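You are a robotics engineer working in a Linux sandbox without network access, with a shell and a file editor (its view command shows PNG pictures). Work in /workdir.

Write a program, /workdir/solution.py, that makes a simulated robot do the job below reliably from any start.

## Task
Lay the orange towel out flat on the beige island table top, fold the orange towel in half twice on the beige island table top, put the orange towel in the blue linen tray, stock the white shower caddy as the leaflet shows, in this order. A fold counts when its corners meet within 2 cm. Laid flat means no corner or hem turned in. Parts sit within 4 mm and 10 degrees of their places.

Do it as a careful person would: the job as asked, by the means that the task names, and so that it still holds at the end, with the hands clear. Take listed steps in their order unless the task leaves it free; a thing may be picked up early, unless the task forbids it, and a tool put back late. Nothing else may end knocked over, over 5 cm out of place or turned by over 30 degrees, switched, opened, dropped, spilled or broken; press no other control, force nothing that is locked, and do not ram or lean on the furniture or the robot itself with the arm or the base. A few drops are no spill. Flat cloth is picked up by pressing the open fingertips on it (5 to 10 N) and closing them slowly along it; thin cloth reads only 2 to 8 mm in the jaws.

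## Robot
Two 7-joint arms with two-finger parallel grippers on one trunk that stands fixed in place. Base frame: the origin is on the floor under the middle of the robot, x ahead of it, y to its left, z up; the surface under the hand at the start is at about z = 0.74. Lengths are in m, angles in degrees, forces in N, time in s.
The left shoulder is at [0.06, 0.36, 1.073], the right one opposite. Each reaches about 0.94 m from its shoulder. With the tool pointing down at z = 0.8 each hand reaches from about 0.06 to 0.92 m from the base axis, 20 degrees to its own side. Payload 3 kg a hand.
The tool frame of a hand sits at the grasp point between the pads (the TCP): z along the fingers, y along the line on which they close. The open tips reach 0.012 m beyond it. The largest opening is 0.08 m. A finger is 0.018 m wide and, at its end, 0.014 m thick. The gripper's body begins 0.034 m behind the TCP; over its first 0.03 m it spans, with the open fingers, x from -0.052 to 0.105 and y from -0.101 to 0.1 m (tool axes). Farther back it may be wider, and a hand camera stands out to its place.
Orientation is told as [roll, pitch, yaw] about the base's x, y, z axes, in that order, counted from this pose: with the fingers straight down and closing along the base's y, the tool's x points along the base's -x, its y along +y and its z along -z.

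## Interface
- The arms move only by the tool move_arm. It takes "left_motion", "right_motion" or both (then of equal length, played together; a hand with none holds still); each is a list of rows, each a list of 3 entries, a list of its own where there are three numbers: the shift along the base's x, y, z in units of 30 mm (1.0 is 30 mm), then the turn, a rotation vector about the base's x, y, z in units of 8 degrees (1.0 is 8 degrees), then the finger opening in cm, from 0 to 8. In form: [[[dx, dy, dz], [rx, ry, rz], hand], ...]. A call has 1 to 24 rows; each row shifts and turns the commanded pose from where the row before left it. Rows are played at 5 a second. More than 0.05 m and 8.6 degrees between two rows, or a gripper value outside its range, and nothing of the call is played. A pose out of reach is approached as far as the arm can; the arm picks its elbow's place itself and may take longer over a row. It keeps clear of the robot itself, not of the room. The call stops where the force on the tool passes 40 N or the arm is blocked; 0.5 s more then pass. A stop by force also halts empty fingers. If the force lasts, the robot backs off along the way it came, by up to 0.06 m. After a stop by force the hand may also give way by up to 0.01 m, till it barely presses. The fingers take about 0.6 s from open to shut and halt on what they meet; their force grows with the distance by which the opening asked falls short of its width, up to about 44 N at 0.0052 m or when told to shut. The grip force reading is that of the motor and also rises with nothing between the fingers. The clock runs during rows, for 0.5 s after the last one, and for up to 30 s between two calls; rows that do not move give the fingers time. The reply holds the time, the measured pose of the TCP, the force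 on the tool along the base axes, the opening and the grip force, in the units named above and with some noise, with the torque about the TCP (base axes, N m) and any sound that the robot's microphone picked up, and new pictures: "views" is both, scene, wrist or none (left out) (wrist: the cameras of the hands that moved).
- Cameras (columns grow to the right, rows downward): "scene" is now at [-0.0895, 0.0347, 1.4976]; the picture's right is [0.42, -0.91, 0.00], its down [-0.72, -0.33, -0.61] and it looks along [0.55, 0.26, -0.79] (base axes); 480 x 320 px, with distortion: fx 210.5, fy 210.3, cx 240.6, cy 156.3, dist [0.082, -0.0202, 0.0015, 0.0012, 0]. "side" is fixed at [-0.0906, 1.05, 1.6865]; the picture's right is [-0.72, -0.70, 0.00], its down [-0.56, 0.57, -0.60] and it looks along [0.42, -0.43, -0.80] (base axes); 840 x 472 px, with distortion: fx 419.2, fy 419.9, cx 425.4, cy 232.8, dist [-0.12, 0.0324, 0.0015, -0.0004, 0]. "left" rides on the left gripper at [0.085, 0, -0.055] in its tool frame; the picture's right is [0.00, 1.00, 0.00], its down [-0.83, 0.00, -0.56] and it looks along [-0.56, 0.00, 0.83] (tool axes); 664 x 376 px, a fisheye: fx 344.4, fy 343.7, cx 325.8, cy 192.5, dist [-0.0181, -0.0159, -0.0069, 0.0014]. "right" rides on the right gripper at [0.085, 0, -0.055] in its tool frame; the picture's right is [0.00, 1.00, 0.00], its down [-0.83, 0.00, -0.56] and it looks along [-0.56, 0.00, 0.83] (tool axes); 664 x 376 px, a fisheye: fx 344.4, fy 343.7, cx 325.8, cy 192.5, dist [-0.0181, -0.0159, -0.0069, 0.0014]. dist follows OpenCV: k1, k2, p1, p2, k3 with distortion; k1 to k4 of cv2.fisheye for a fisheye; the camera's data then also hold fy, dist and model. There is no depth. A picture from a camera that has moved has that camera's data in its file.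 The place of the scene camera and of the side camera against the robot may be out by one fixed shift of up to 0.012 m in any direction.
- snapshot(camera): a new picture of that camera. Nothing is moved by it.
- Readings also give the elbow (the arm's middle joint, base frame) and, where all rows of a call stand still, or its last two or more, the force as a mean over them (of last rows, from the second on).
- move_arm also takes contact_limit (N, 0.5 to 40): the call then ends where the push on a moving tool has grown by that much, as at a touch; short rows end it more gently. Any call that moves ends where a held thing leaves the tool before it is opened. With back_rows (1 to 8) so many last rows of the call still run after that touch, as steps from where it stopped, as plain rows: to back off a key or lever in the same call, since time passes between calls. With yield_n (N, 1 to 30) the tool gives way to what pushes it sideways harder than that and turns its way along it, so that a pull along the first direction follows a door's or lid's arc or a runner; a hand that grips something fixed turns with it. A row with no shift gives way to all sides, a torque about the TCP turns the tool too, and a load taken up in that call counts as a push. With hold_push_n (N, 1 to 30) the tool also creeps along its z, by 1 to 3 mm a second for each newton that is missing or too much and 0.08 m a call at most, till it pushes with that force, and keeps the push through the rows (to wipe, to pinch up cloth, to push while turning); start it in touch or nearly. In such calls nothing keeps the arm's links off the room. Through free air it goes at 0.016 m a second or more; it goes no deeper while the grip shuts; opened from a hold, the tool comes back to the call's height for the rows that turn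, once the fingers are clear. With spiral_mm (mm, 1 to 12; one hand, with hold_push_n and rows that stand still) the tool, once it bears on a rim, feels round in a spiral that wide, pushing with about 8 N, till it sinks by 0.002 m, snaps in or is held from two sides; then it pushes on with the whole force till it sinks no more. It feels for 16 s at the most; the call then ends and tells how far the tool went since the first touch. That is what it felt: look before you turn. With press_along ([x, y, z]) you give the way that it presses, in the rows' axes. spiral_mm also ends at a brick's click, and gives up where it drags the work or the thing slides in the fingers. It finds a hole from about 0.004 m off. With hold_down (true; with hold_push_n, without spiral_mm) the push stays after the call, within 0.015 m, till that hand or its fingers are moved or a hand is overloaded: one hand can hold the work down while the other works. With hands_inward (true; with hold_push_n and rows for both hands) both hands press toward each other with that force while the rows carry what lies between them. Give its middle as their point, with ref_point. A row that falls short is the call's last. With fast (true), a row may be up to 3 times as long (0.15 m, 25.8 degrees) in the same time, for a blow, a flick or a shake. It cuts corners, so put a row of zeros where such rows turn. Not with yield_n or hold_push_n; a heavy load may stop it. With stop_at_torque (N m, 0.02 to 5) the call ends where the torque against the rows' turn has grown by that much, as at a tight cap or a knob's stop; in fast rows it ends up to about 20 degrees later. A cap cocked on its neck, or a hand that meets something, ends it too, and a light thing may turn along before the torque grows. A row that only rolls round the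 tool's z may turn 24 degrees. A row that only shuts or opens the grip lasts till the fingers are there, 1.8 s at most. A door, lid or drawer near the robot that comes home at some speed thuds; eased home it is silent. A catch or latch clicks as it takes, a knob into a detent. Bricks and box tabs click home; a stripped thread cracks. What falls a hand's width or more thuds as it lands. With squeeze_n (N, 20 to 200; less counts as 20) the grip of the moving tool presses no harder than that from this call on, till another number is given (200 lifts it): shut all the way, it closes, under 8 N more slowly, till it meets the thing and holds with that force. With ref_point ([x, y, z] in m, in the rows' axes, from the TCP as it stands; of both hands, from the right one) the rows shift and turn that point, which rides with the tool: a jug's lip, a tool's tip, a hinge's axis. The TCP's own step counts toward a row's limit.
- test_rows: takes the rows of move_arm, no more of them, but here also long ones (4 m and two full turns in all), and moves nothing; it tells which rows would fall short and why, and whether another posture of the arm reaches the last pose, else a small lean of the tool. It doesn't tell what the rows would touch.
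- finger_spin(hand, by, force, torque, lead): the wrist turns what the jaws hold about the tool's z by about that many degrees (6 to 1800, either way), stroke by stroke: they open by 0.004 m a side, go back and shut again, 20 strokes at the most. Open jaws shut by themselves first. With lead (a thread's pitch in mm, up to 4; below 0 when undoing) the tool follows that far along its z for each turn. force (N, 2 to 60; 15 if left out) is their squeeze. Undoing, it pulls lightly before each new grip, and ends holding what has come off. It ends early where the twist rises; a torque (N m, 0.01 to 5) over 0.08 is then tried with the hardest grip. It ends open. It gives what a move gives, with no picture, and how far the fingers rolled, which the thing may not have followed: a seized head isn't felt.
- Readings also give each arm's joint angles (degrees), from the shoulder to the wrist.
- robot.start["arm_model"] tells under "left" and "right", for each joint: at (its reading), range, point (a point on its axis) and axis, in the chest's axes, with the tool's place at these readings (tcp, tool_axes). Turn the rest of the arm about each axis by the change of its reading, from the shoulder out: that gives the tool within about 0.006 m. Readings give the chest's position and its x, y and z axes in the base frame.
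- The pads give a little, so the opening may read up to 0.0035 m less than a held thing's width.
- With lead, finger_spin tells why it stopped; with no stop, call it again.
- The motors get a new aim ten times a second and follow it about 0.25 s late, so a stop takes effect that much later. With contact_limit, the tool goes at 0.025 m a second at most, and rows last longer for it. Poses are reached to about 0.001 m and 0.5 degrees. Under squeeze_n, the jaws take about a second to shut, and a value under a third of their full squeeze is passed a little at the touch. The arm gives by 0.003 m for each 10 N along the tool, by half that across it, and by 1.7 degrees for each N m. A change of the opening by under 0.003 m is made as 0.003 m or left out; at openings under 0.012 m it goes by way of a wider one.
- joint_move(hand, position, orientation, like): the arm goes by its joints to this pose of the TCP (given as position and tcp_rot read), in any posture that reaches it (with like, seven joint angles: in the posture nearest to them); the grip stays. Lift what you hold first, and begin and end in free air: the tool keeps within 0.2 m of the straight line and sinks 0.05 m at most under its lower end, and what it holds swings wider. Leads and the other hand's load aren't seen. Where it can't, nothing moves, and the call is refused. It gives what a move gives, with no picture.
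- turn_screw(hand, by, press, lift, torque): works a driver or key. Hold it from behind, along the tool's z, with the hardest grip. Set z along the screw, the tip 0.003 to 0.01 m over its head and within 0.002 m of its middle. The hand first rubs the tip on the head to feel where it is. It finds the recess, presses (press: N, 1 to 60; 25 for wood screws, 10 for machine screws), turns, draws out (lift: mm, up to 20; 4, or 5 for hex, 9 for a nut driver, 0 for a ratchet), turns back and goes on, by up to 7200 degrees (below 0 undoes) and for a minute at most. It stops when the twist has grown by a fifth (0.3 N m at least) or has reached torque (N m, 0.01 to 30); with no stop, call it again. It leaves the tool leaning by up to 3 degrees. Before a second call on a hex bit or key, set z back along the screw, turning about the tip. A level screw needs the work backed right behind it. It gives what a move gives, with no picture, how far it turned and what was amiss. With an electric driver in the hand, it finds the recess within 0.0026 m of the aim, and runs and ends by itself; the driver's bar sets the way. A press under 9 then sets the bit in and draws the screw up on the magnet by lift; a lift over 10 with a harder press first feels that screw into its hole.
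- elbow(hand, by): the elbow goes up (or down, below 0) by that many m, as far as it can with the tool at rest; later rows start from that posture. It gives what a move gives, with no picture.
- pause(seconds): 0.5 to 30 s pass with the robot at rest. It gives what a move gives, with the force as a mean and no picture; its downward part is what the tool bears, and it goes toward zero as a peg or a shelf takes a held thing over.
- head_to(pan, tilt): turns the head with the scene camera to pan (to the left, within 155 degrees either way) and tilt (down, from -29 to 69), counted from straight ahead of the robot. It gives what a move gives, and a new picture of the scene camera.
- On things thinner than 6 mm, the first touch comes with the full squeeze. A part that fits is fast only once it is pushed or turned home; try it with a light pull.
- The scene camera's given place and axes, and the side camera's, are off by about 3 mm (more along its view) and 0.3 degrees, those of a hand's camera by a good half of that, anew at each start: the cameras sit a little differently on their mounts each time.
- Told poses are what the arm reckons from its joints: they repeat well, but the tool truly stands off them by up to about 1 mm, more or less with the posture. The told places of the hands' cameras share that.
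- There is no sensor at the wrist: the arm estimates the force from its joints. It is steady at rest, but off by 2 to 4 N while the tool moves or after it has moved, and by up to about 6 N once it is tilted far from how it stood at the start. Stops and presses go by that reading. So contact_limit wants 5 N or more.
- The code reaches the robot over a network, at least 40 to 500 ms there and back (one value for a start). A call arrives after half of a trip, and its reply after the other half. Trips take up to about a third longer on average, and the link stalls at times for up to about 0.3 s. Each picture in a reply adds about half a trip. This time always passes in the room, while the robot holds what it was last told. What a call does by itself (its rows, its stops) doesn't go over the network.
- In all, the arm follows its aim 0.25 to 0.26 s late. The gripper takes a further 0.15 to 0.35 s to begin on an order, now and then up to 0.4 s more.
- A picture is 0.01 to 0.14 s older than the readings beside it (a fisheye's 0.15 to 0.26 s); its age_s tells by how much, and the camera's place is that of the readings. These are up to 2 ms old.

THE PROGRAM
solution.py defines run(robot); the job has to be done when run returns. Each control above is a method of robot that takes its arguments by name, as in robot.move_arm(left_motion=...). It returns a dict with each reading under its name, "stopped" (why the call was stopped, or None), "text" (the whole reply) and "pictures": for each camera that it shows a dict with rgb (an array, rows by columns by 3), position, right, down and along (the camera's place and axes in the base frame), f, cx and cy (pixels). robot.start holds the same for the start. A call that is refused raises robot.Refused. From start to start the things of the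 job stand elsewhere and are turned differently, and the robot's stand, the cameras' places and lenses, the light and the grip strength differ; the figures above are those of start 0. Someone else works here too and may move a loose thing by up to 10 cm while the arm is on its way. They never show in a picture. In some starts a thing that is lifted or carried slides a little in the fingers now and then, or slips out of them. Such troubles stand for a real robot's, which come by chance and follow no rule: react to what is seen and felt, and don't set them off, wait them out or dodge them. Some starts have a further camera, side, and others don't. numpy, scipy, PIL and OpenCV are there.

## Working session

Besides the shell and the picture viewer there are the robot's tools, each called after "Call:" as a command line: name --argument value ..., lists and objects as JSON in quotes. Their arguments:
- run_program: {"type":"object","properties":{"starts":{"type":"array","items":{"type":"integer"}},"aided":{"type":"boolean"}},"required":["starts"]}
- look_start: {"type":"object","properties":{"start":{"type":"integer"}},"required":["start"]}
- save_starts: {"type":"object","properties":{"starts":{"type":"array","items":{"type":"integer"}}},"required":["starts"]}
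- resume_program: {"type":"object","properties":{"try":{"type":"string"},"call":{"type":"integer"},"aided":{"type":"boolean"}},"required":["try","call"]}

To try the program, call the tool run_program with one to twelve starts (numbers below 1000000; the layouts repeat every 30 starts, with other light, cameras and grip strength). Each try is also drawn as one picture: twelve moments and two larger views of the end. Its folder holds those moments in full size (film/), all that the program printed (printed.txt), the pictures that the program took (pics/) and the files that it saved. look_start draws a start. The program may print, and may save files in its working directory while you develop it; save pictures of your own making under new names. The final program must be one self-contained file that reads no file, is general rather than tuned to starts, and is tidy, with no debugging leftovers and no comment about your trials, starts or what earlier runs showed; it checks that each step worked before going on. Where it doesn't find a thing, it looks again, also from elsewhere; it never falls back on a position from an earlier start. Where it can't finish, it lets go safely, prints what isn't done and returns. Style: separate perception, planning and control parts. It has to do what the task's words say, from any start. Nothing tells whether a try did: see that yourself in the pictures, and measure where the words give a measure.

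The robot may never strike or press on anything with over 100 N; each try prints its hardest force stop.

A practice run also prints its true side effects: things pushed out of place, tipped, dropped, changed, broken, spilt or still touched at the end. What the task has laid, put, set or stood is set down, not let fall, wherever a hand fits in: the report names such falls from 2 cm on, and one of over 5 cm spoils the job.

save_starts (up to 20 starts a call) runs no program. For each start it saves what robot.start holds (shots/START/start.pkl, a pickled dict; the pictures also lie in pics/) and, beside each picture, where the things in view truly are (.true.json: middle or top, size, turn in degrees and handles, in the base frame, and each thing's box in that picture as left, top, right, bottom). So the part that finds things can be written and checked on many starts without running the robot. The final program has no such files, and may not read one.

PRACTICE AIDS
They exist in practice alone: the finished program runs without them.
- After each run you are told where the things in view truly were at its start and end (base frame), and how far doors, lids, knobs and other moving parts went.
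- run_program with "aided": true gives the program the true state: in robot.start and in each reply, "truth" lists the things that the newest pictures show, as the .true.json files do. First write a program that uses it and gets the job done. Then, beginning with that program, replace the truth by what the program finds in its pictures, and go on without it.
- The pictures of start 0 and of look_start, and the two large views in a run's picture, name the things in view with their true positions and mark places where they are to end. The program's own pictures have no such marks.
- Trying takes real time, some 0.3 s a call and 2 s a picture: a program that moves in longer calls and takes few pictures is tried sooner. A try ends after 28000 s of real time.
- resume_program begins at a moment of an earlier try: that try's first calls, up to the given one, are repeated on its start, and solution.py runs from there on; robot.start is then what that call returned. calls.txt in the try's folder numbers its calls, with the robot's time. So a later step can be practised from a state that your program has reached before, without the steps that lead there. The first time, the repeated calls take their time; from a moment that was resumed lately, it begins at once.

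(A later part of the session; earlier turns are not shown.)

```bash
cd /workdir && cat src/d_arms.py src/z_dev.py; sed -n 1,75p src/c_plan.py
```

```text
# ======================================================================================================
# Control
# ======================================================================================================

OPEN, SHUT = 0.08, 0.0
EASY_POSTURES = {LEFT: [0, 0, 0, 110, 0, 70, 0], RIGHT: [45, 10, 0, 110, 0, 60, 0]}


class Arms:
    """The robot's two arms, driven by poses."""

    def __init__(self, robot):
        self.robot, self.reading = robot, robot.start
        self.grips = {hand: OPEN if self.opening(hand) > 0.02 else SHUT for hand in INWARD}
        self.mounts = {hand: np.zeros(6) for hand in INWARD}
        self.tones = dict.fromkeys(INWARD)

    def pose(self, hand):
        roll, pitch, yaw = self.reading[hand + "_tcp_rot"]
        return np.array(self.reading[hand + "_position"], float), tool(yaw, pitch, roll)

    def place(self, hand):
        return self.pose(hand)[0]

    def opening(self, hand):
        return self.reading[hand + "_opening"]

    def holds(self, hand):
        return self.grips[hand] == SHUT and self.opening(hand) > 0.002

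    def is_wound(self, hand):
        """Whether the elbow has drifted far to a side."""
        return abs(self.reading[hand + "_joint angles"][2]) > 45

    def _call(self, control, **arguments):
        try:
            return getattr(self.robot, control)(**arguments)
        except self.robot.Refused as refusal:
            raise Trouble(f"{control} was refused: {refusal}") from refusal

    def _rows(self, hand, poses, grips):
        return [[((b[0] - a[0]) / 0.03).tolist(), (turn_between(a[1], b[1]) / 8).tolist(), float(grip) * 100]
                for a, b, grip in zip([self.pose(hand), *poses], poses, grips)]

    def _play(self, rows, **options):
        """Play the rows of one or both hands; returns why they were stopped, or None."""
        for first in range(0, len(next(iter(rows.values()))), 24):
            self.reading = self._call("move_arm", **options,
                                      **{hand + "_motion": own[first:first + 24] for hand, own in rows.items()})
            if self.reading["stopped"]:
                break
        return self.reading["stopped"]

    def move(self, *goals, step=0.045, grip=None, within=0.025, **options):
        """Go through the goals, each a dict of hands and poses.  Returns whether a contact limit ended it."""
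        hands = list(goals[0])
        paths = {hand: [self.pose(hand)] for hand in hands}
        for goal in goals:
            count = max(rows_needed(hand, paths[hand][-1], goal[hand], step, 8.2) for hand in hands)
            for hand in hands:
                paths[hand] += rows_between(hand, paths[hand][-1], goal[hand], count)
        if grip is not None:
            self.grips.update(dict.fromkeys(hands, grip))
        holding = [hand for hand in hands if self.holds(hand) and grip is None]
        stop = self._play({hand: self._rows(hand, path[1:], itertools.repeat(self.grips[hand]))
                           for hand, path in paths.items()}, **options)
        for hand in holding:
            if not self.holds(hand):
                raise Trouble(f"the {hand} hand lost what it held")
        if stop and "contact_limit" in options and "as was asked" in stop:
            return True
        if stop:
            raise Trouble(stop)
        for hand in hands:
            if norm(self.place(hand) - goals[-1][hand][0]) > within:
                raise Trouble(f"the {hand} hand fell short of its goal")
        return False

    def follow(self, hand, *poses, **options):
        return self.move(*({hand: pose} for pose in poses), **options)

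    def fingers(self, hands, grips, **options):
        """Stand still for one row for each of the openings."""
        self.grips.update(dict.fromkeys(hands, grips[-1]))
        return self._play({hand: self._rows(hand, [self.pose(hand)] * len(grips), grips) for hand in hands}, **options)

    def open_aside(self, hand, opening, shift, **options):
        """Open the fingers bit by bit while the hand shifts, so that one of them stays where it is."""
        (place, rotation), shares = self.pose(hand), np.arange(1, 13) / 12
        self.grips[hand] = opening
        grips = self.opening(hand) + shares * (opening - self.opening(hand))
        self._play({hand: self._rows(hand, [(place + shift * share, rotation) for share in shares], grips)}, **options)

    def wait(self, hand, rows):
        self.fingers([hand], [self.grips[hand]] * rows)

    def travel(self, goal, height=0.92, **options):
        """Go to the goal by way of a height at which the hands clear everything on the table."""
        def lifted(poses):
            return {hand: raised(pose, max(0.0, height - pose[0][2])) for hand, pose in poses.items()}

        start = {hand: self.pose(hand) for hand in goal}
        stops = [lifted(poses) for poses in (start, goal) if any(pose[0][2] < height - 0.005 for pose in poses.values())]
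        self.move(*stops, goal, **options)

    def unwind(self, hand, pose):
        """Go to a pose in free air, bringing the elbow and the wrist back to an easy posture."""
        self.travel({hand: raised(self.pose(hand), max(0.0, 0.95 - self.place(hand)[2]))}, within=0.1)
        angles = Rotation.from_matrix(pose[1] @ tool()).as_euler("xyz", degrees=True)
        try:
            self.reading = self._call("joint_move", hand=hand, position=pose[0].tolist(), orientation=angles.tolist(),
                                      like=EASY_POSTURES[hand])
        except Trouble:
            self.follow(hand, pose, within=0.1)

    def withdraw(self, poses):
        """Open the hands and take them clear of everything, as far as they will go."""
        for hand, pose in poses.items():
            try:
                self.fingers([hand], [OPEN] * 2)
                self.travel({hand: pose}, within=0.1)
            except Trouble as trouble:
                print(f"The {hand} hand did not get to its rest: {trouble}")

    def reaches(self, hand, poses):
        """Whether the arm would get through these poses from where it stands."""
        path = [self.pose(hand)]
        for pose in poses:
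            path += rows_between(hand, path[-1], pose, rows_needed(hand, path[-1], pose, 1.0, 75.0))
        rows = self._rows(hand, path[1:25], itertools.repeat(self.grips[hand]))
        return "every row is in reach" in self._call("test_rows", **{hand + "_motion": rows})["text"]

    def look(self, hand):
        picture = self._call("snapshot", camera=hand)["pictures"][hand]
        view = View(picture, self.opening(hand), self.mounts[hand], self.tones[hand])
        self.tones[hand] = view.tone if view.tone[0] is not BEIGE else None
        return view

    def look_from(self, hand, pose, **options):
        self.travel({hand: pose}, within=0.1, **options)
        self.wait(hand, 1)
        return self.look(hand)


def survey_table(arms, near=()):
    """Find the tray and the table's front edge."""
    for ahead, aside in (*near, (0.52, -0.1), (0.5, 0.2), (0.55, -0.45), (0.7, -0.2)):
        target = np.array([ahead, aside, TRAY_RIM_Z])
        try:
            for _ in range(3):
                outline = Outline(arms.look_from(RIGHT, viewpoint(RIGHT, target, 90, 0.42), grip=OPEN), "blue", TRAY_RIM_Z)
                if norm(outline.middle - target) < 0.05 and not outline.hidden.any():
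                    tray = Rectangle(outline)
                    if np.abs(tray.size - TRAY_SIZE).max() < 0.02:
                        return Table(front_edge(outline.view, tray), tray)
                target = outline.middle
        except Trouble as trouble:
            print(f"Looking again for the tray: {trouble}")
    raise Trouble("the linen tray was not found")



# ---------------- dev ----------------
import os, pickle, time, traceback, functools
np.set_printoptions(precision=3, suppress=True, linewidth=200)
_log = open('log.txt', 'w'); _T0 = time.time()
START = int(os.getcwd().split('start')[-1]) if 'start' in os.getcwd() else 0
def print(*a): _log.write(' '.join(str(x) for x in a) + '\n'); _log.flush()
class Spy:
    def __init__(s, r): s.r = r; s.start = r.start; s.Refused = r.Refused; s.n = 0; s.truth = {}; s.last = r.start; s.tag = ''
    def __getattr__(s, name):
        def call(**kw):
            out = getattr(s.r, name)(**kw); s.n += 1
            if 'time' in out and 'left_position' in out: s.last = out
            if name in ('move_arm', 'joint_move'):
                hs = [h for h in ('left', 'right') if h + '_motion' in kw or kw.get('hand') == h]
                print(f'  {s.n} t={out["time"]:.0f}', name[0], {k: v for k, v in kw.items() if 'motion' not in k and name == 'move_arm'} or '',
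                      *[f'{h[0]}: {out[h+"_position"]} {out[h+"_tcp_rot"]} F{out[h+"_ft_force"]} o={out[h+"_opening"]} j={[round(j) for j in out[h+"_joint angles"]]}' for h in hs], (out['stopped'] or '')[:90])
                extra = [l for l in out['text'].split('\n') if not l.startswith(('time', 'left_', 'right_', 'chest', 'head', 'stopped', 'truth', 'stops so')) and l.strip() and 'joints allow' not in l]
                if extra and not out['stopped']: print('    TEXT', ' | '.join(extra)[:300])
            if name == 'test_rows': print(f'  {s.n} test', out['text'][:200])
            if out.get('pictures'):
                cam = next(iter(out['pictures'])); tr = {t['name']: t for t in out.get('truth') or [] if 'centre' in t}; s.truth.update(tr)
                pickle.dump(dict(pictures=dict(out['pictures']), truth=out.get('truth'), opening=s.last.get(cam + '_opening'), reading={k: v for k, v in s.last.items() if k.startswith(('left', 'right'))}, mount=np.array(ARMS[0].mounts[cam]) if ARMS and cam in ('left', 'right') else None), open(f'snap_{s.n:03d}_{cam}_{s.tag}.pkl', 'wb'))
                t = tr.get('orange towel')
                print(f'  {s.n} snap {cam} {s.tag}', *( [t['own_corners'], t['lies_open'], t['top_z']] if t and s.tag[:2] != 'c_' else []))
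            return out
        return call
ARMS = []; SPY = []
def brief(v):
    if isinstance(v, Corner): return f"C({v.tip[:2]} {v.inward:.0f} {v.flaw:.0f})"
    if isinstance(v, Rectangle): return f'Rect(mid={v.middle[:2]} yaw={v.yaw:.1f} size={v.size*1000} ext={v.extent*1000} gaps={v.corner_gaps*1000} bulge={v.bulge*1000:.1f} whole={v.whole})'
    if isinstance(v, Outline): return f'Outline(mid={v.middle[:2]} area={v.area/0.141:.3f} hidden={v.hidden.sum()})'
    if isinstance(v, Item): return v.colour
    if isinstance(v, Table): return f'Table(edge={v.edge:.4f} lane={v.lane:.4f} {brief(v.tray)})'
    if isinstance(v, tuple) and len(v) == 2 and getattr(v[1], 'shape', 0) == (3, 3):
        return f'P({np.round(v[0],4).tolist()} z={np.round(v[1][:,2],2).tolist()} x={heading(v[1][:,0]):.1f})'
    if isinstance(v, dict): return '{' + ', '.join(f'{brief(k)}: {brief(x)}' for k, x in v.items()) + '}'
    if isinstance(v, (list, tuple)): return '[' + ', '.join(brief(x) for x in v[:8]) + ']'
    if isinstance(v, float): return f'{v:.4f}'
    return str(v) if isinstance(v, (np.ndarray, str, int, type(None))) else type(v).__name__
def trace(cls, prefix=''):
    for name, f in list(vars(cls).items()):
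        if callable(f) and not name.startswith('_') and not isinstance(f, staticmethod):
            def w(self, *a, _f=f, _n=name, **k):
                old = SPY[0].tag; SPY[0].tag = prefix + _n
                print(f'> {_n}', *map(brief, a), *[f'{x}={brief(y)}' for x, y in k.items()], f'real={time.time()-_T0:.0f}')
                try: r = _f(self, *a, **k)
                except Trouble as e: print(f'! {_n}: {e}'); raise
                finally: SPY[0].tag = old
                if r is not None: print(f'< {_n}', brief(r))
                return r
            setattr(cls, name, w)
_init = Arms.__init__
def _i(self, robot): _init(self, robot); ARMS.append(self)
Arms.__init__ = _i
trace(TowelWork)
if 'CaddyWork' in globals(): trace(CaddyWork, 'c_')
def rect(o):
    try: r = Rectangle(o); print('RECT', brief(r)); return r
    except Trouble as e: print('RECT none')
_real_run = globals().get('run')
def run(robot):
    spy = Spy(robot); SPY.append(spy)
    try: (globals().get('trial') or _real_run)(spy)
    except Exception: print(traceback.format_exc())
    print('END', spy.last['time'], f'real={time.time()-_T0:.0f}')
def tru(item, pose):
    t = SPY[0].truth.get(item.name)
    return f' vs true {((pose[0]-t["centre"])*1e3).round(1)} t{t["tilt"]} y{t["yaw"]}' if t and pose is not None else ''
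def spyfn(name, say):
    f = globals()[name]
    def w(*a, **k):
        t0 = time.process_time(); r = f(*a, **k); print(f'= {name}', say(r, *a, **k), f'cpu={time.process_time()-t0:.1f}'); return r
    globals()[name] = w
spyfn('refine_item', lambda r, it, *a: f'{it.colour} {brief(r)}{tru(it, r)}')
spyfn('held_pose', lambda r, it, p, g, *a: f'{it.colour} {brief(r)}{tru(it, r)}' + (f' shift {(g[1].T@(r[0]-p[0])*1e3).round(1)} turn {(g[1].T@turn_between(p[1], r[1])).round(1)}' if r else ''))
spyfn('height_in_pocket', lambda r, it, c, *a: f'{it.colour} {brief(r)}{tru(it, seat(it, c))}')
spyfn('fit_caddy', lambda r, c, *a, **k: (f'{brief(r[0])} moved {((r[0][0]-c[0])*1e3).round(1)} true {SPY[0].truth.get("white shower caddy", {}).get("centre")}' if r else 'None'))
spyfn('find_items', lambda r, *a: ''.join(f'\n=    {i.colour} {brief(p)}{tru(i, p)}' for i, p in r.items()))
_brief = brief
def brief(v):
    if isinstance(v, Transfer): return f'T({v.item.colour} c={v.cost:.1f} {brief(v.grasp)} pick={ang(v.pick)} drop={ang(v.drop)})'
    if isinstance(v, Grasp): return f'G({(v.pose[0]*1e3).round(1)} w={v.width*1e3:.0f})'
    if isinstance(v, list) and v and isinstance(v[0], (Transfer, Grasp, Solid, View)): return f'[{len(v)}]'
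    if isinstance(v, np.ndarray) and v.size > 9: return 'pts'
    return _brief(v)
def ang(p): return f'{p[0].round(4).tolist()}{np.round(Rotation.from_matrix(p[1]@tool()).as_euler("xyz", degrees=True)).astype(int).tolist()}'
# ======================================================================================================
# Planning
# ======================================================================================================

SHOULDERS = {LEFT: np.array([0.06, 0.36, 1.073]), RIGHT: np.array([0.06, -0.36, 1.073])}
INWARD = {LEFT: -1, RIGHT: 1}
OTHER = {LEFT: RIGHT, RIGHT: LEFT}
SHORTEST_SPAN, LONGEST_SPAN = 0.245, 0.70
MOST_TWIST = 152.0
SIGHT_ANGLE = 23.0


# ---- What the arms can reach -------------------------------------------------------------------------

def span(hand, pose):
    """The distance from the shoulder to the wrist that a pose asks for."""
    along = pose[1][:, 2]
    back = SHOULDERS[hand] - (pose[0] - 0.207 * along)
    return np.hypot(back @ along, norm(np.cross(back, along)) - 0.088)


def middle_yaw(hand, place):
    """The yaw at which the last joint stands in the middle of its range."""
    return heading(place - SHOULDERS[hand]) + 45 * INWARD[hand]


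def lean_and_yaw(hand, pose):
    """A pose's rotation as a lean (a rotation vector) after a yaw that the wrist reaches without a full turn."""
    along = pose[1][:, 2]
    lean = unit(np.cross(-Z, along)) * np.degrees(np.arccos(np.clip(-along[2], -1, 1)))
    middle = middle_yaw(hand, pose[0])
    return lean, middle + wrap(heading(-(turn(-lean) @ pose[1])[:, 0]) - middle)


def strain(hand, pose):
    """By how many m the pose stretches or cramps the arm too much; 0 if it is in easy reach."""
    length = span(hand, pose)
    return max(0.0, length - LONGEST_SPAN, SHORTEST_SPAN - length)


def twist(hand, pose):
    return abs(lean_and_yaw(hand, pose)[1] - middle_yaw(hand, pose[0]))


def eased(hand, place, yaw):
    """The pose at a place that leans least, away from the shoulder or toward it, and is in easy reach."""
    middle = middle_yaw(hand, place)
    upright = tool(middle + np.clip(wrap(yaw - middle), -MOST_TWIST, MOST_TWIST))
    axis = unit(np.cross(-Z, place - SHOULDERS[hand]))
    poses = ((place, turn(axis * lean) @ upright) for lean in sorted(range(-50, 61, 2), key=abs))
    return min(poses, key=lambda pose: strain(hand, pose))


def pressing(hand, place, yaw, freedom=45):
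    """A pose in reach with both fingertips level, as near as can be to upright at that yaw."""
    def cost(option):
        pose = place, tool(yaw + option[0], option[1])
        return abs(option[0]) / 30 + abs(option[1]) / 15 + 300 * strain(hand, pose) + max(0, twist(hand, pose) - MOST_TWIST)

    change, pitch = min(itertools.product(range(-freedom, freedom + 1, 15), range(-25, 41, 5)), key=cost)
    return place, tool(yaw + change, pitch)


def apart(middle, gap, splay=0.0):
    """Poses of both hands at the ends of a line along y, facing each other and turned by splay to the robot."""
    return {hand: eased(hand, middle - Y * side * gap / 2, side * (90 + angle))
            for (hand, side), angle in zip(INWARD.items(), np.broadcast_to(splay, 2))}


def along_crease(middle, gap, pitch=0.0, yaw=0.0):
    """Poses of both hands on a crease, their fingers pitched toward the robot as far as both arms allow."""
    line = toward(yaw + 90)

    def poses(option):
        return {hand: (middle - line * side * gap / 2, turn(line * option[0]) @ tool(yaw + 90 * side, -lean))
```

```bash
cd /workdir && cat dev/cf.sh dev/lg.sh; ls runs | tail -3; ls runs/*041* | head -20; dev/cf.sh 041 91,93,104,108
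```

```text
#!/bin/bash
# cf.sh RUN [starts] : one-line caddy flow
for d in $(ls -d runs/$1_start* | sort -V); do s=${d##*start}; if [ -n "$2" ] && [[ ",$2," != *",$s,"* ]]; then continue; fi
echo -n "$s: "; grep -hE "^> (survey|insert|stand|check_all)|^(Looking|Not done|While)|Error|^END|spiral" $d/log.txt | sed -E 's/real=.*//; s/> survey.*/S/; s/> insert (...).*/\1/; s/> stand (...).*/(\1)/; s/> check_all.*/CHECK/; s/Looking at the items anew: (.{1,70}).*/[\1]/; s/.*spiral_mm.*/~spiral/' | tr '\n' ' '; echo; done
#!/bin/bash
# lg.sh RUN starts pattern width
for s in ${2//,/ }; do echo "== $s"; grep -hE "$3|Error" runs/$1_start$s/log.txt | sed 's/real=.*//' | cut -c1-${4:-150}; done
041_start96
041_start97
041_start98
runs/041_start104:
calls.txt
film
film.png
log.txt
pics
printed.txt
snap_003_right_.pkl
snap_006_right_.pkl
snap_010_left_c_survey.pkl
snap_013_left_c_survey.pkl
snap_016_left_c_survey.pkl
snap_019_left_c_survey.pkl
snap_022_left_c_survey.pkl
snap_025_left_c_survey.pkl
snap_028_left_c_locate_caddy.pkl
snap_031_left_c_locate_caddy.pkl
snap_034_left_c_locate_caddy.pkl
snap_041_left_c_survey.pkl
snap_044_left_c_survey.pkl
91: S [the hand has no room to take the item] S [the left hand fell short of its goal] S (pur) gre [the blue shower gel bottle has shifted in the fingers]     if TROUBLES[0]>=3 or SPY[0].last['time']>330: raise RuntimeError('enough') RuntimeError: enough END 239.1  
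93: S (ora) gre blu ora [the left hand fell short of its goal] S [the left hand lost what it held] S [the left hand lost what it held]     if TROUBLES[0]>=3 or SPY[0].last['time']>330: raise RuntimeError('enough') RuntimeError: enough END 307.4  
104: S [the hand has no room to take the item] S [the hand has no room to take the item] S [the hand has no room to take the item]     if TROUBLES[0]>=3 or SPY[0].last['time']>330: raise RuntimeError('enough') RuntimeError: enough END 121.2  
108: S gre blu ora pur pin (yel) [the hand has no room to take the item] S [the yellow nail brush is not where it was] S [the yellow nail brush is not where it was]     if TROUBLES[0]>=3 or SPY[0].last['time']>330: raise RuntimeError('enough') RuntimeError: enough END 321.1  
```

```bash
cd /workdir && cat dev/p1.py dev/lib2.py; cat dev/ms.py | head -40
```

```text
from lib2 import *
import json,types
def layout(s):
    T={}
    for f in glob.glob(f'/workdir/shots/{s}/pics/*.true.json'):
        j=json.load(open(f)); j=j if isinstance(j,list) else j.get('things',j)
        T.update({t['name']:t for t in j if 'centre' in t})
    off={2:(.05,0),5:(.05,0),17:(.05,0),4:(0,.05),13:(0,.05),8:(.05,-.05),18:(.05,-.05),20:(.05,-.05),24:(.05,-.05),10:(.1,-.05),23:(.1,-.05),21:(.05,-.1)}.get(s,(.15,-.35) if s in(7,22,26,27,29) else (0,0)); o=np.array([*off,0])
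    tray=types.SimpleNamespace(middle=o+[0.49,0.015,0.775],rotation=np.eye(3),corners=np.array([o+[0.3,0.125,0]]))
    table=Table(0.282+o[0],tray); caddy=(o+[0.561,0.7,CADDY_TOP_Z],np.eye(3)); board=Solid(o+[0.475,0.685,0.745],BOARD_SIZE/2)
    P=lattice(np.arange(0.3,0.78,0.02),np.arange(0.14,1.08,0.02),[TABLE_Z]).reshape(-1,3)
    R=np.minimum.reduce([P[:,0]-0.282,1.08-P[:,1],0.77-P[:,0],P[:,1]-0.125,Solid((0.76,0.92,0.74),(0.16,0.11,1)).distance(P)])
    st=Stock(table,caddy,board,(P+o,R))
    for it in ITEMS:
        t=T[it.name]; c=np.array(t['centre']); Rz=turn(t['yaw']*Z)
        if t['tilt']==90: rot=Rz@turn(90*X)
        elif t['tilt']:
            away=unit((c-board.centre-np.clip(c-board.centre,-board.half+0.02,board.half-0.02))*(1,1,0)); ax=Rz[:,0]*np.sign(Rz[:,0]@away); rot=turn(np.cross(Z,ax)*t['tilt'])@Rz
        else: rot=Rz
        st.loose[it]=(c,rot)
    return st
def ang(p): return np.round(Rotation.from_matrix(p[1]@tool()).as_euler('xyz',degrees=True)).astype(int).tolist()
def show(st,tr,dt):
    end=compose(tr.drop,inverse(tr.grasp.pose)); it=tr.item; se=norm(end[0]-seat(it,st.caddy)[0])<0.02
    g=lambda p,pl: room(carried(hand_points(tr.grasp.width+pl),p),st.obstacles(it))*1e3
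    txt=f"{it.colour[:3]} c{tr.cost:.1f} g{(tr.grasp.pose[0]*1e3).round().astype(int).tolist()}{tr.grasp.cost:.1f} pick{ang(tr.pick)} r{g(tr.pick,PICK_PLAY):.0f} drop{ang(tr.drop)} r{g(tr.drop,DROP_PLAY):.0f} "+(f"d{(end[0]-seat(it,st.caddy)[0])[2]*1e3:.0f}" if se else f"-> {end[0][:2]} up{end[1][2,2]:.2f}")+f" {dt:.1f}s"
    was=is_upright(st.loose[it])
    if se: del st.loose[it]; st.seated.append(it)
    else: st.loose[it]=resting(it,end[0],levelled(it,end[1]),TABLE_Z)
    if not(se and was and tr.cost<(6 if it.round else 16)) or len(sys.argv)==2: print('   ',txt.replace(', ',','))
if __name__=='__main__':
  print([len(grasps(i)) for i in ITEMS])
  for s in map(int,sys.argv[1:]):
    st=layout(s); print(s); T0=time.time()
    for it in st.in_lane():
        t0=time.time(); tr=st.transfers(it,st.places(it,False,st.table.lane+0.3))
        if tr: show(st,tr[0],time.time()-t0)
        else: print('   NO PARK',it.colour)
    for it in ITEMS:
        for k in range(5):
            if it in st.seated: break
            t0=time.time(); tr=next((l[0] for l in st.steps_to_seat(it) if l),None)
            if tr is None: print('   STUCK',it.colour); del st.loose[it]; st.seated.append(it); break
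            show(st,tr,time.time()-t0)
import sys,time,glob,pickle,re
exec(''.join(open(f).read() for f in sorted(glob.glob('/workdir/src/[a-c]_*.py'))))
np.set_printoptions(precision=3,suppress=True,linewidth=200)
def save(n,im): cv2.imwrite('/workdir/tmp/'+n+'.png',np.ascontiguousarray(im[...,::-1]) if im.ndim==3 else im)
def L(f,mount=None):
    r=pickle.load(open(f,'rb')); m=mount if mount is not None else r.get('mount'); m=np.zeros(6) if m is None else m
    v=View(next(iter(r['pictures'].values())),r.get('opening') or 0.08,m); v.rec=r
    return v,{t['name']:t for t in r.get('truth') or [] if 'centre' in t}
from sheet import tile
import sys,re; sys.path.insert(0,'/workdir/dev')
from sheet import *
# ms.py RUN starts(or all) tagglob[,..] ncols W [top]
pre=sys.argv[1]; which=sys.argv[2]; tags=sys.argv[3].split(','); n=int(sys.argv[4]); W=int(sys.argv[5]); TOP=len(sys.argv)>6
ims=[]
for d in sorted(glob.glob(f'/workdir/runs/{pre}*'),key=lambda d:int(d.split('start')[1])):
    s=d.split('start')[1]
    if which!='all' and s not in which.split(','): continue
    m=re.search(r'edge=([-\d.]+) lane=([-\d.]+)',open(d+'/log.txt').read()); o=[float(m.group(1))-0.282,float(m.group(2))-0.30] if m else [0,0]
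    for tag in tags:
        t,_,sl=tag.partition('@'); fs=sorted(glob.glob(d+f'/snap*{t}.pkl'))
        if sl: fs=eval(f'fs[{sl}]')
        for f in fs:
            if TOP: im=top(f,0.24+o[0],0.82+o[0],-0.12*(sys.argv[6]=='w')+0.06*(sys.argv[6]!='w')+o[1],0.54+o[1],0.48/W)
            else:
                im=marked(f)[::-1,::-1]; im=cv2.resize(im,(W,int(W*im.shape[0]/im.shape[1])),interpolation=cv2.INTER_AREA)
            im=np.ascontiguousarray(im); cv2.putText(im,s+' '+f.split('snap_')[-1][:-4],(4,16),0,0.5,(255,0,0),2); ims.append(im)
save('a',tile(ims,n))
```

```bash
cd /workdir && grep -vE "snap|> (look|check_scene|is_above)|< (look|is_above)" runs/041_start104/log.txt | sed -n '/= find_items/,/! transfer/p' | head -50 | cut -c1-250; echo; grep -vE "snap|> (look|check_scene|is_above)|< (look|is_above)" runs/041_start91/log.txt | sed -n '/= find_items/,/! transfer/p' | head -60 | cut -c1-250
```

```text
= find_items 
=    green P([0.4983, 0.5623, 0.7975] z=[0.0, 0.0, 1.0] x=4.1) vs true [-0.7  0.3  0.5] t0 y62.0
=    blue P([0.4153, 0.7739, 0.7975] z=[0.0, 0.0, 1.0] x=1.2) vs true [-0.7 -0.1  0.5] t0 y-171.0
=    orange P([0.3193, 0.4958, 0.7575] z=[-0.06, -1.0, 0.0] x=-93.4) vs true [-0.7  0.8 -0.5] t90 y177.0
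=    purple P([0.4126, 0.6245, 0.7875] z=[0.0, 0.0, 1.0] x=4.4) vs true [-0.4 -0.5  0.5] t0 y59.0
=    pink P([0.3514, 0.7535, 0.773] z=[0.0, 0.0, 1.0] x=106.5) vs true [-0.6 -0.5  0. ] t0 y106.0
=    yellow P([0.4011, 0.7088, 0.773] z=[0.0, 0.0, 1.0] x=89.6) vs true [-0.9 -0.2  0. ] t0 y89.0 cpu=7.3
> transfer generator real=75
  35 t=49 m  l: [0.5673, 0.6844, 0.9501] [0.1, 3.2, -59.7] F[-0.3, 0.6, 0.6] o=0.0799 j=[21, 29, -57, 114, 27, 52, -110] 
  36 t=52 j  l: [0.4824, 0.6524, 0.9708] [0.0, 0.1, 0.0] F[-1.1, -0.1, 2.6] o=0.0799 j=[-28, 2, -7, 132, 0, 46, -35] 
> in_reach [] real=85
! transfer: the hand has no room to take the item
= find_items 
=    green P([0.4982, 0.5624, 0.7975] z=[0.0, 0.0, 1.0] x=-3.0) vs true [-0.8  0.4  0.5] t0 y62.0
=    blue P([0.4153, 0.7735, 0.7975] z=[0.0, 0.0, 1.0] x=5.0) vs true [-0.7 -0.5  0.5] t0 y-171.0
=    orange P([0.3196, 0.4958, 0.7575] z=[-0.05, -1.0, 0.0] x=-92.6) vs true [-0.4  0.8 -0.5] t90 y177.0
=    purple P([0.4126, 0.6246, 0.7875] z=[0.0, 0.0, 1.0] x=1.3) vs true [-0.4 -0.4  0.5] t0 y59.0
=    pink P([0.3512, 0.7536, 0.773] z=[0.0, 0.0, 1.0] x=106.3) vs true [-0.8 -0.4  0. ] t0 y106.0
=    yellow P([0.4009, 0.7088, 0.773] z=[0.0, 0.0, 1.0] x=89.2) vs true [-1.1 -0.2  0. ] t0 y89.0 cpu=5.4
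> transfer generator real=130
> in_reach [] real=130
! transfer: the hand has no room to take the item
= find_items 
=    green P([0.4984, 0.5624, 0.7975] z=[0.0, 0.0, 1.0] x=2.1) vs true [-0.6  0.4  0.5] t0 y62.0
=    blue P([0.4152, 0.7738, 0.7975] z=[0.0, 0.0, 1.0] x=0.7) vs true [-0.8 -0.2  0.5] t0 y-171.0
=    orange P([0.3192, 0.4955, 0.7575] z=[-0.06, -1.0, 0.0] x=-93.4) vs true [-0.8  0.5 -0.5] t90 y177.0
=    purple P([0.4125, 0.6247, 0.7875] z=[0.0, 0.0, 1.0] x=-0.7) vs true [-0.5 -0.3  0.5] t0 y59.0
=    pink P([0.3513, 0.7536, 0.773] z=[0.0, 0.0, 1.0] x=106.5) vs true [-0.7 -0.4  0. ] t0 y106.0
=    yellow P([0.4011, 0.709, 0.773] z=[0.0, 0.0, 1.0] x=89.2) vs true [-0.9 -0.   0. ] t0 y89.0 cpu=5.7
> transfer generator real=177
> in_reach [] real=177
! transfer: the hand has no room to take the item

= find_items 
=    green P([0.4233, 0.556, 0.7975] z=[0.0, 0.0, 1.0] x=-1.9) vs true [ 0.3 -0.   0.5] t0 y-176.0
=    blue P([0.3771, 0.106, 0.7675] z=[0.87, -0.49, 0.0] x=-29.3) vs true [ -98.9 -775.     9.5] t90 y-2.0
=    orange P([0.3944, 0.7547, 0.7975] z=[0.0, 0.0, 1.0] x=0.7) vs true [ 0.4 -0.3  0.5] t0 y113.0
=    purple P([0.3366, 0.5164, 0.755] z=[-0.05, -1.0, 0.0] x=-92.8) vs true [-0.4 -0.6  0. ] t90 y0.0
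=    pink P([0.42, 0.6156, 0.773] z=[0.0, 0.0, 1.0] x=-13.9) vs true [ 0.  -0.4  0. ] t0 y-14.0
=    yellow P([0.3271, 0.707, 0.773] z=[0.0, 0.0, 1.0] x=1.3) vs true [0.1 0.  0. ] t0 y-178.0 cpu=9.4
> transfer generator real=73
> in_reach [] real=73
! transfer: the hand has no room to take the item
= find_items 
=    green P([0.4236, 0.5563, 0.7975] z=[0.0, 0.0, 1.0] x=-3.3) vs true [0.6 0.3 0.5] t0 y-176.0
=    blue P([0.4776, 0.882, 0.7575] z=[0.07, 1.0, 0.0] x=85.9) vs true [ 1.6  1.  -0.5] t90 y-2.0
=    orange P([0.3945, 0.7549, 0.7975] z=[0.0, 0.0, 1.0] x=2.5) vs true [ 0.5 -0.1  0.5] t0 y113.0
=    purple P([0.3376, 0.5163, 0.755] z=[-0.02, -1.0, 0.0] x=-90.9) vs true [ 0.6 -0.7  0. ] t90 y0.0
=    pink P([0.4203, 0.6155, 0.773] z=[0.0, 0.0, 1.0] x=166.9) vs true [ 0.3 -0.5  0. ] t0 y-14.0
=    yellow P([0.3273, 0.707, 0.773] z=[0.0, 0.0, 1.0] x=-178.0) vs true [ 0.3 -0.   0. ] t0 y-178.0 cpu=5.7
> transfer generator real=118
> in_reach [3] real=119
  58 test every row is in reach
< in_reach T(purple c=16.5 G([-4.   0.  10.5] w=30) pick=[0.3374, 0.5058, 0.759][0, 52, -91] drop=[0.3688, 0.9202, 0.759][0, 52, 119])
> approach T(purple c=16.5 G([-4.   0.  10.5] w=30) pick=[0.3374, 0.5058, 0.759][0, 52, -91] drop=[0.3688, 0.9202, 0.759][0, 52, 119]) [3] real=123
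> go_over P([0.3502, 0.5233, 0.89] z=[-0.18, -0.1, -0.98] x=29.1) pts grip=0.0800 real=123
  59 t=84 m  l: [0.3821, 0.5504, 0.9031] [-5.4, -9.3, -117.9] F[-0.6, 0.6, 0.6] o=0.0799 j=[-68, -8, 39, 153, 8, 45, -155] 
  60 t=86 m  l: [0.35, 0.5219, 0.8899] [0.1, -12.2, -151.0] F[-0.9, 1.9, 1.0] o=0.0799 j=[-60, -12, 33, 160, 10, 44, -188] 
  61 t=87 m  l: [0.3498, 0.5218, 0.8904] [0.0, -12.2, -150.9] F[-0.9, 2.1, 1.1] o=0.0799 j=[-60, -13, 33, 160, 10, 44, -188] 
> go_over P([0.3374, 0.5058, 0.81] z=[0.01, 0.79, -0.62] x=89.1) pts grip=0.0420 real=131
  63 t=91 m  l: [0.3376, 0.5053, 0.8092] [0.2, 52.2, -90.9] F[-1.5, 2.6, 0.2] o=0.0419 j=[-89, -65, 130, 167, 62, 10, -111] 
  64 t=92 m  l: [0.3377, 0.5053, 0.8095] [0.0, 51.9, -91.1] F[-1.5, 2.1, -0.5] o=0.0419 j=[-90, -64, 130, 167, 62, 10, -112] 
= refine_item purple P([0.3369, 0.5175, 0.755] z=[-0.01, -1.0, 0.0] x=-90.7) vs true [-0.1  0.5  0. ] t90 y0.0 cpu=0.0
< approach T(purple c=16.5 G([-4.   0.  10.5] w=30) pick=[0.3367, 0.507, 0.759][0, 52, -91] drop=[0.3688, 0.9202, 0.759][0, 52, 119])
> pick T(purple c=16.5 G([-4.   0.  10.5] w=30) pick=[0.3367, 0.507, 0.759][0, 52, -91] drop=[0.3688, 0.9202, 0.759][0, 52, 119]) real=138
  66 t=92 m  l: [0.3369, 0.5072, 0.8013] [0.0, 52.0, -90.6] F[0.5, 0.3, -1.3] o=0.0419 j=[-92, -65, 132, 166, 63, 10, -111] 
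  67 t=95 m {'contact_limit': 7} l: [0.3365, 0.5071, 0.7599] [0.0, 52.0, -90.6] F[0.6, 0.8, 0.8] o=0.0419 j=[-100, -67, 140, 161, 65, 4, -110] 
  68 t=96 m  l: [0.3365, 0.5072, 0.76] [0.0, 51.9, -90.6] F[0.4, 0.9, 1.1] o=0.0286 j=[-100, -67, 140, 161, 65, 4, -110] 
> set_down T(purple c=16.5 G([-4.   0.  10.5] w=30) pick=[0.3367, 0.507, 0.759][0, 52, -91] drop=[0.3688, 0.9202, 0.759][0, 52, 119]) real=143
> go_over P([0.3688, 0.9202, 0.779] z=[0.38, -0.69, -0.62] x=-60.9) pts step=0.0350 real=143
  69 t=102 m  l: [0.3582, 0.7778, 0.8883] [-20.4, -2.9, 47.2] F[-0.6, 0.5, -0.1] o=0.0286 j=[-164, -77, 90, 127, 91, 99, -63] 
    TEXT left hand out of reach, approached as far as the arm can: row 24 (row 24: joint 1 at its end (1 is at the shoulder); short by 0.005 m and 3.0 degrees)
  70 t=103 m  l: [0.3595, 0.7783, 0.8891] [-20.3, -2.9, 47.2] F[-0.6, 1.5, -0.3] o=0.0286 j=[-164, -80, 89, 127, 93, 102, -63] 
    TEXT left hand out of reach, approached as far as the arm can: row 1 (row 1: joint 1 at its end (1 is at the shoulder); short by 0.014 m and 8.0 degrees)
! go_over: the left hand fell short of its goal
! set_down: the left hand fell short of its goal
! transfer: the left hand fell short of its goal
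= find_items 
=    green P([0.4235, 0.5562, 0.7975] z=[0.0, 0.0, 1.0] x=2.7) vs true [0.5 0.2 0.5] t0 y-176.0
=    blue P([0.4789, 0.8821, 0.7575] z=[0.1, 1.0, 0.0] x=84.4) vs true [ 2.9  1.1 -0.5] t90 y-2.0
=    orange P([0.3946, 0.7552, 0.7975] z=[0.0, 0.0, 1.0] x=4.2) vs true [0.6 0.2 0.5] t0 y113.0
=    purple P([0.5346, 0.4988, 0.755] z=[0.0, -1.0, 0.0] x=-89.8) vs true [ 0.6 -2.2  0. ] t90 y-1.0
=    pink P([0.4203, 0.6158, 0.773] z=[0.0, 0.0, 1.0] x=166.7) vs true [ 0.3 -0.2  0. ] t0 y-14.0
=    yellow P([0.327, 0.7071, 0.773] z=[0.0, 0.0, 1.0] x=-178.2) vs true [0.  0.1 0. ] t0 y-178.0 cpu=7.1
> transfer generator real=220
  101 t=155 m  l: [0.5683, 0.7156, 0.9506] [0.0, 2.8, 70.0] F[-2.4, 1.2, -1.6] o=0.0797 j=[82, -66, -95, 103, -65, 81, 71] 
  102 t=160 j  l: [0.4836, 0.6517, 0.9698] [0.0, 0.0, 0.2] F[-0.9, 1.9, -1.7] o=0.0797 j=[-16, 2, -18, 132, 1, 46, -35] 
> in_reach [23] real=232
  103 test every row is in reach
< in_reach T(purple c=4.8 G([-4.   0.  10.5] w=30) pick=[0.5346, 0.4883, 0.759][0, 0, -90] drop=[0.3739, 0.9006, 0.759][0, 0, -90])
> approach T(purple c=4.8 G([-4.   0.  10.5] w=30) pick=[0.5346, 0.4883, 0.759][0, 0, -90] drop=[0.3739, 0.9006, 0.759][0, 0, -90]) [23] real=233
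> go_over P([0.5221, 0.506, 0.89] z=[0.18, -0.1, -0.98] x=150.2) pts grip=0.0800 real=233
  104 t=163 m  l: [0.5224, 0.5052, 0.8905] [0.0, -12.1, -30.0] F[-1.2, 1.8, 0.1] o=0.0797 j=[-7, 6, -11, 145, 26, 23, -70] 
```

```bash
cd /workdir && python dev/ms.py 041 104,91,112 'c_survey@0:6' 3 500
```

```text
(no output)
```

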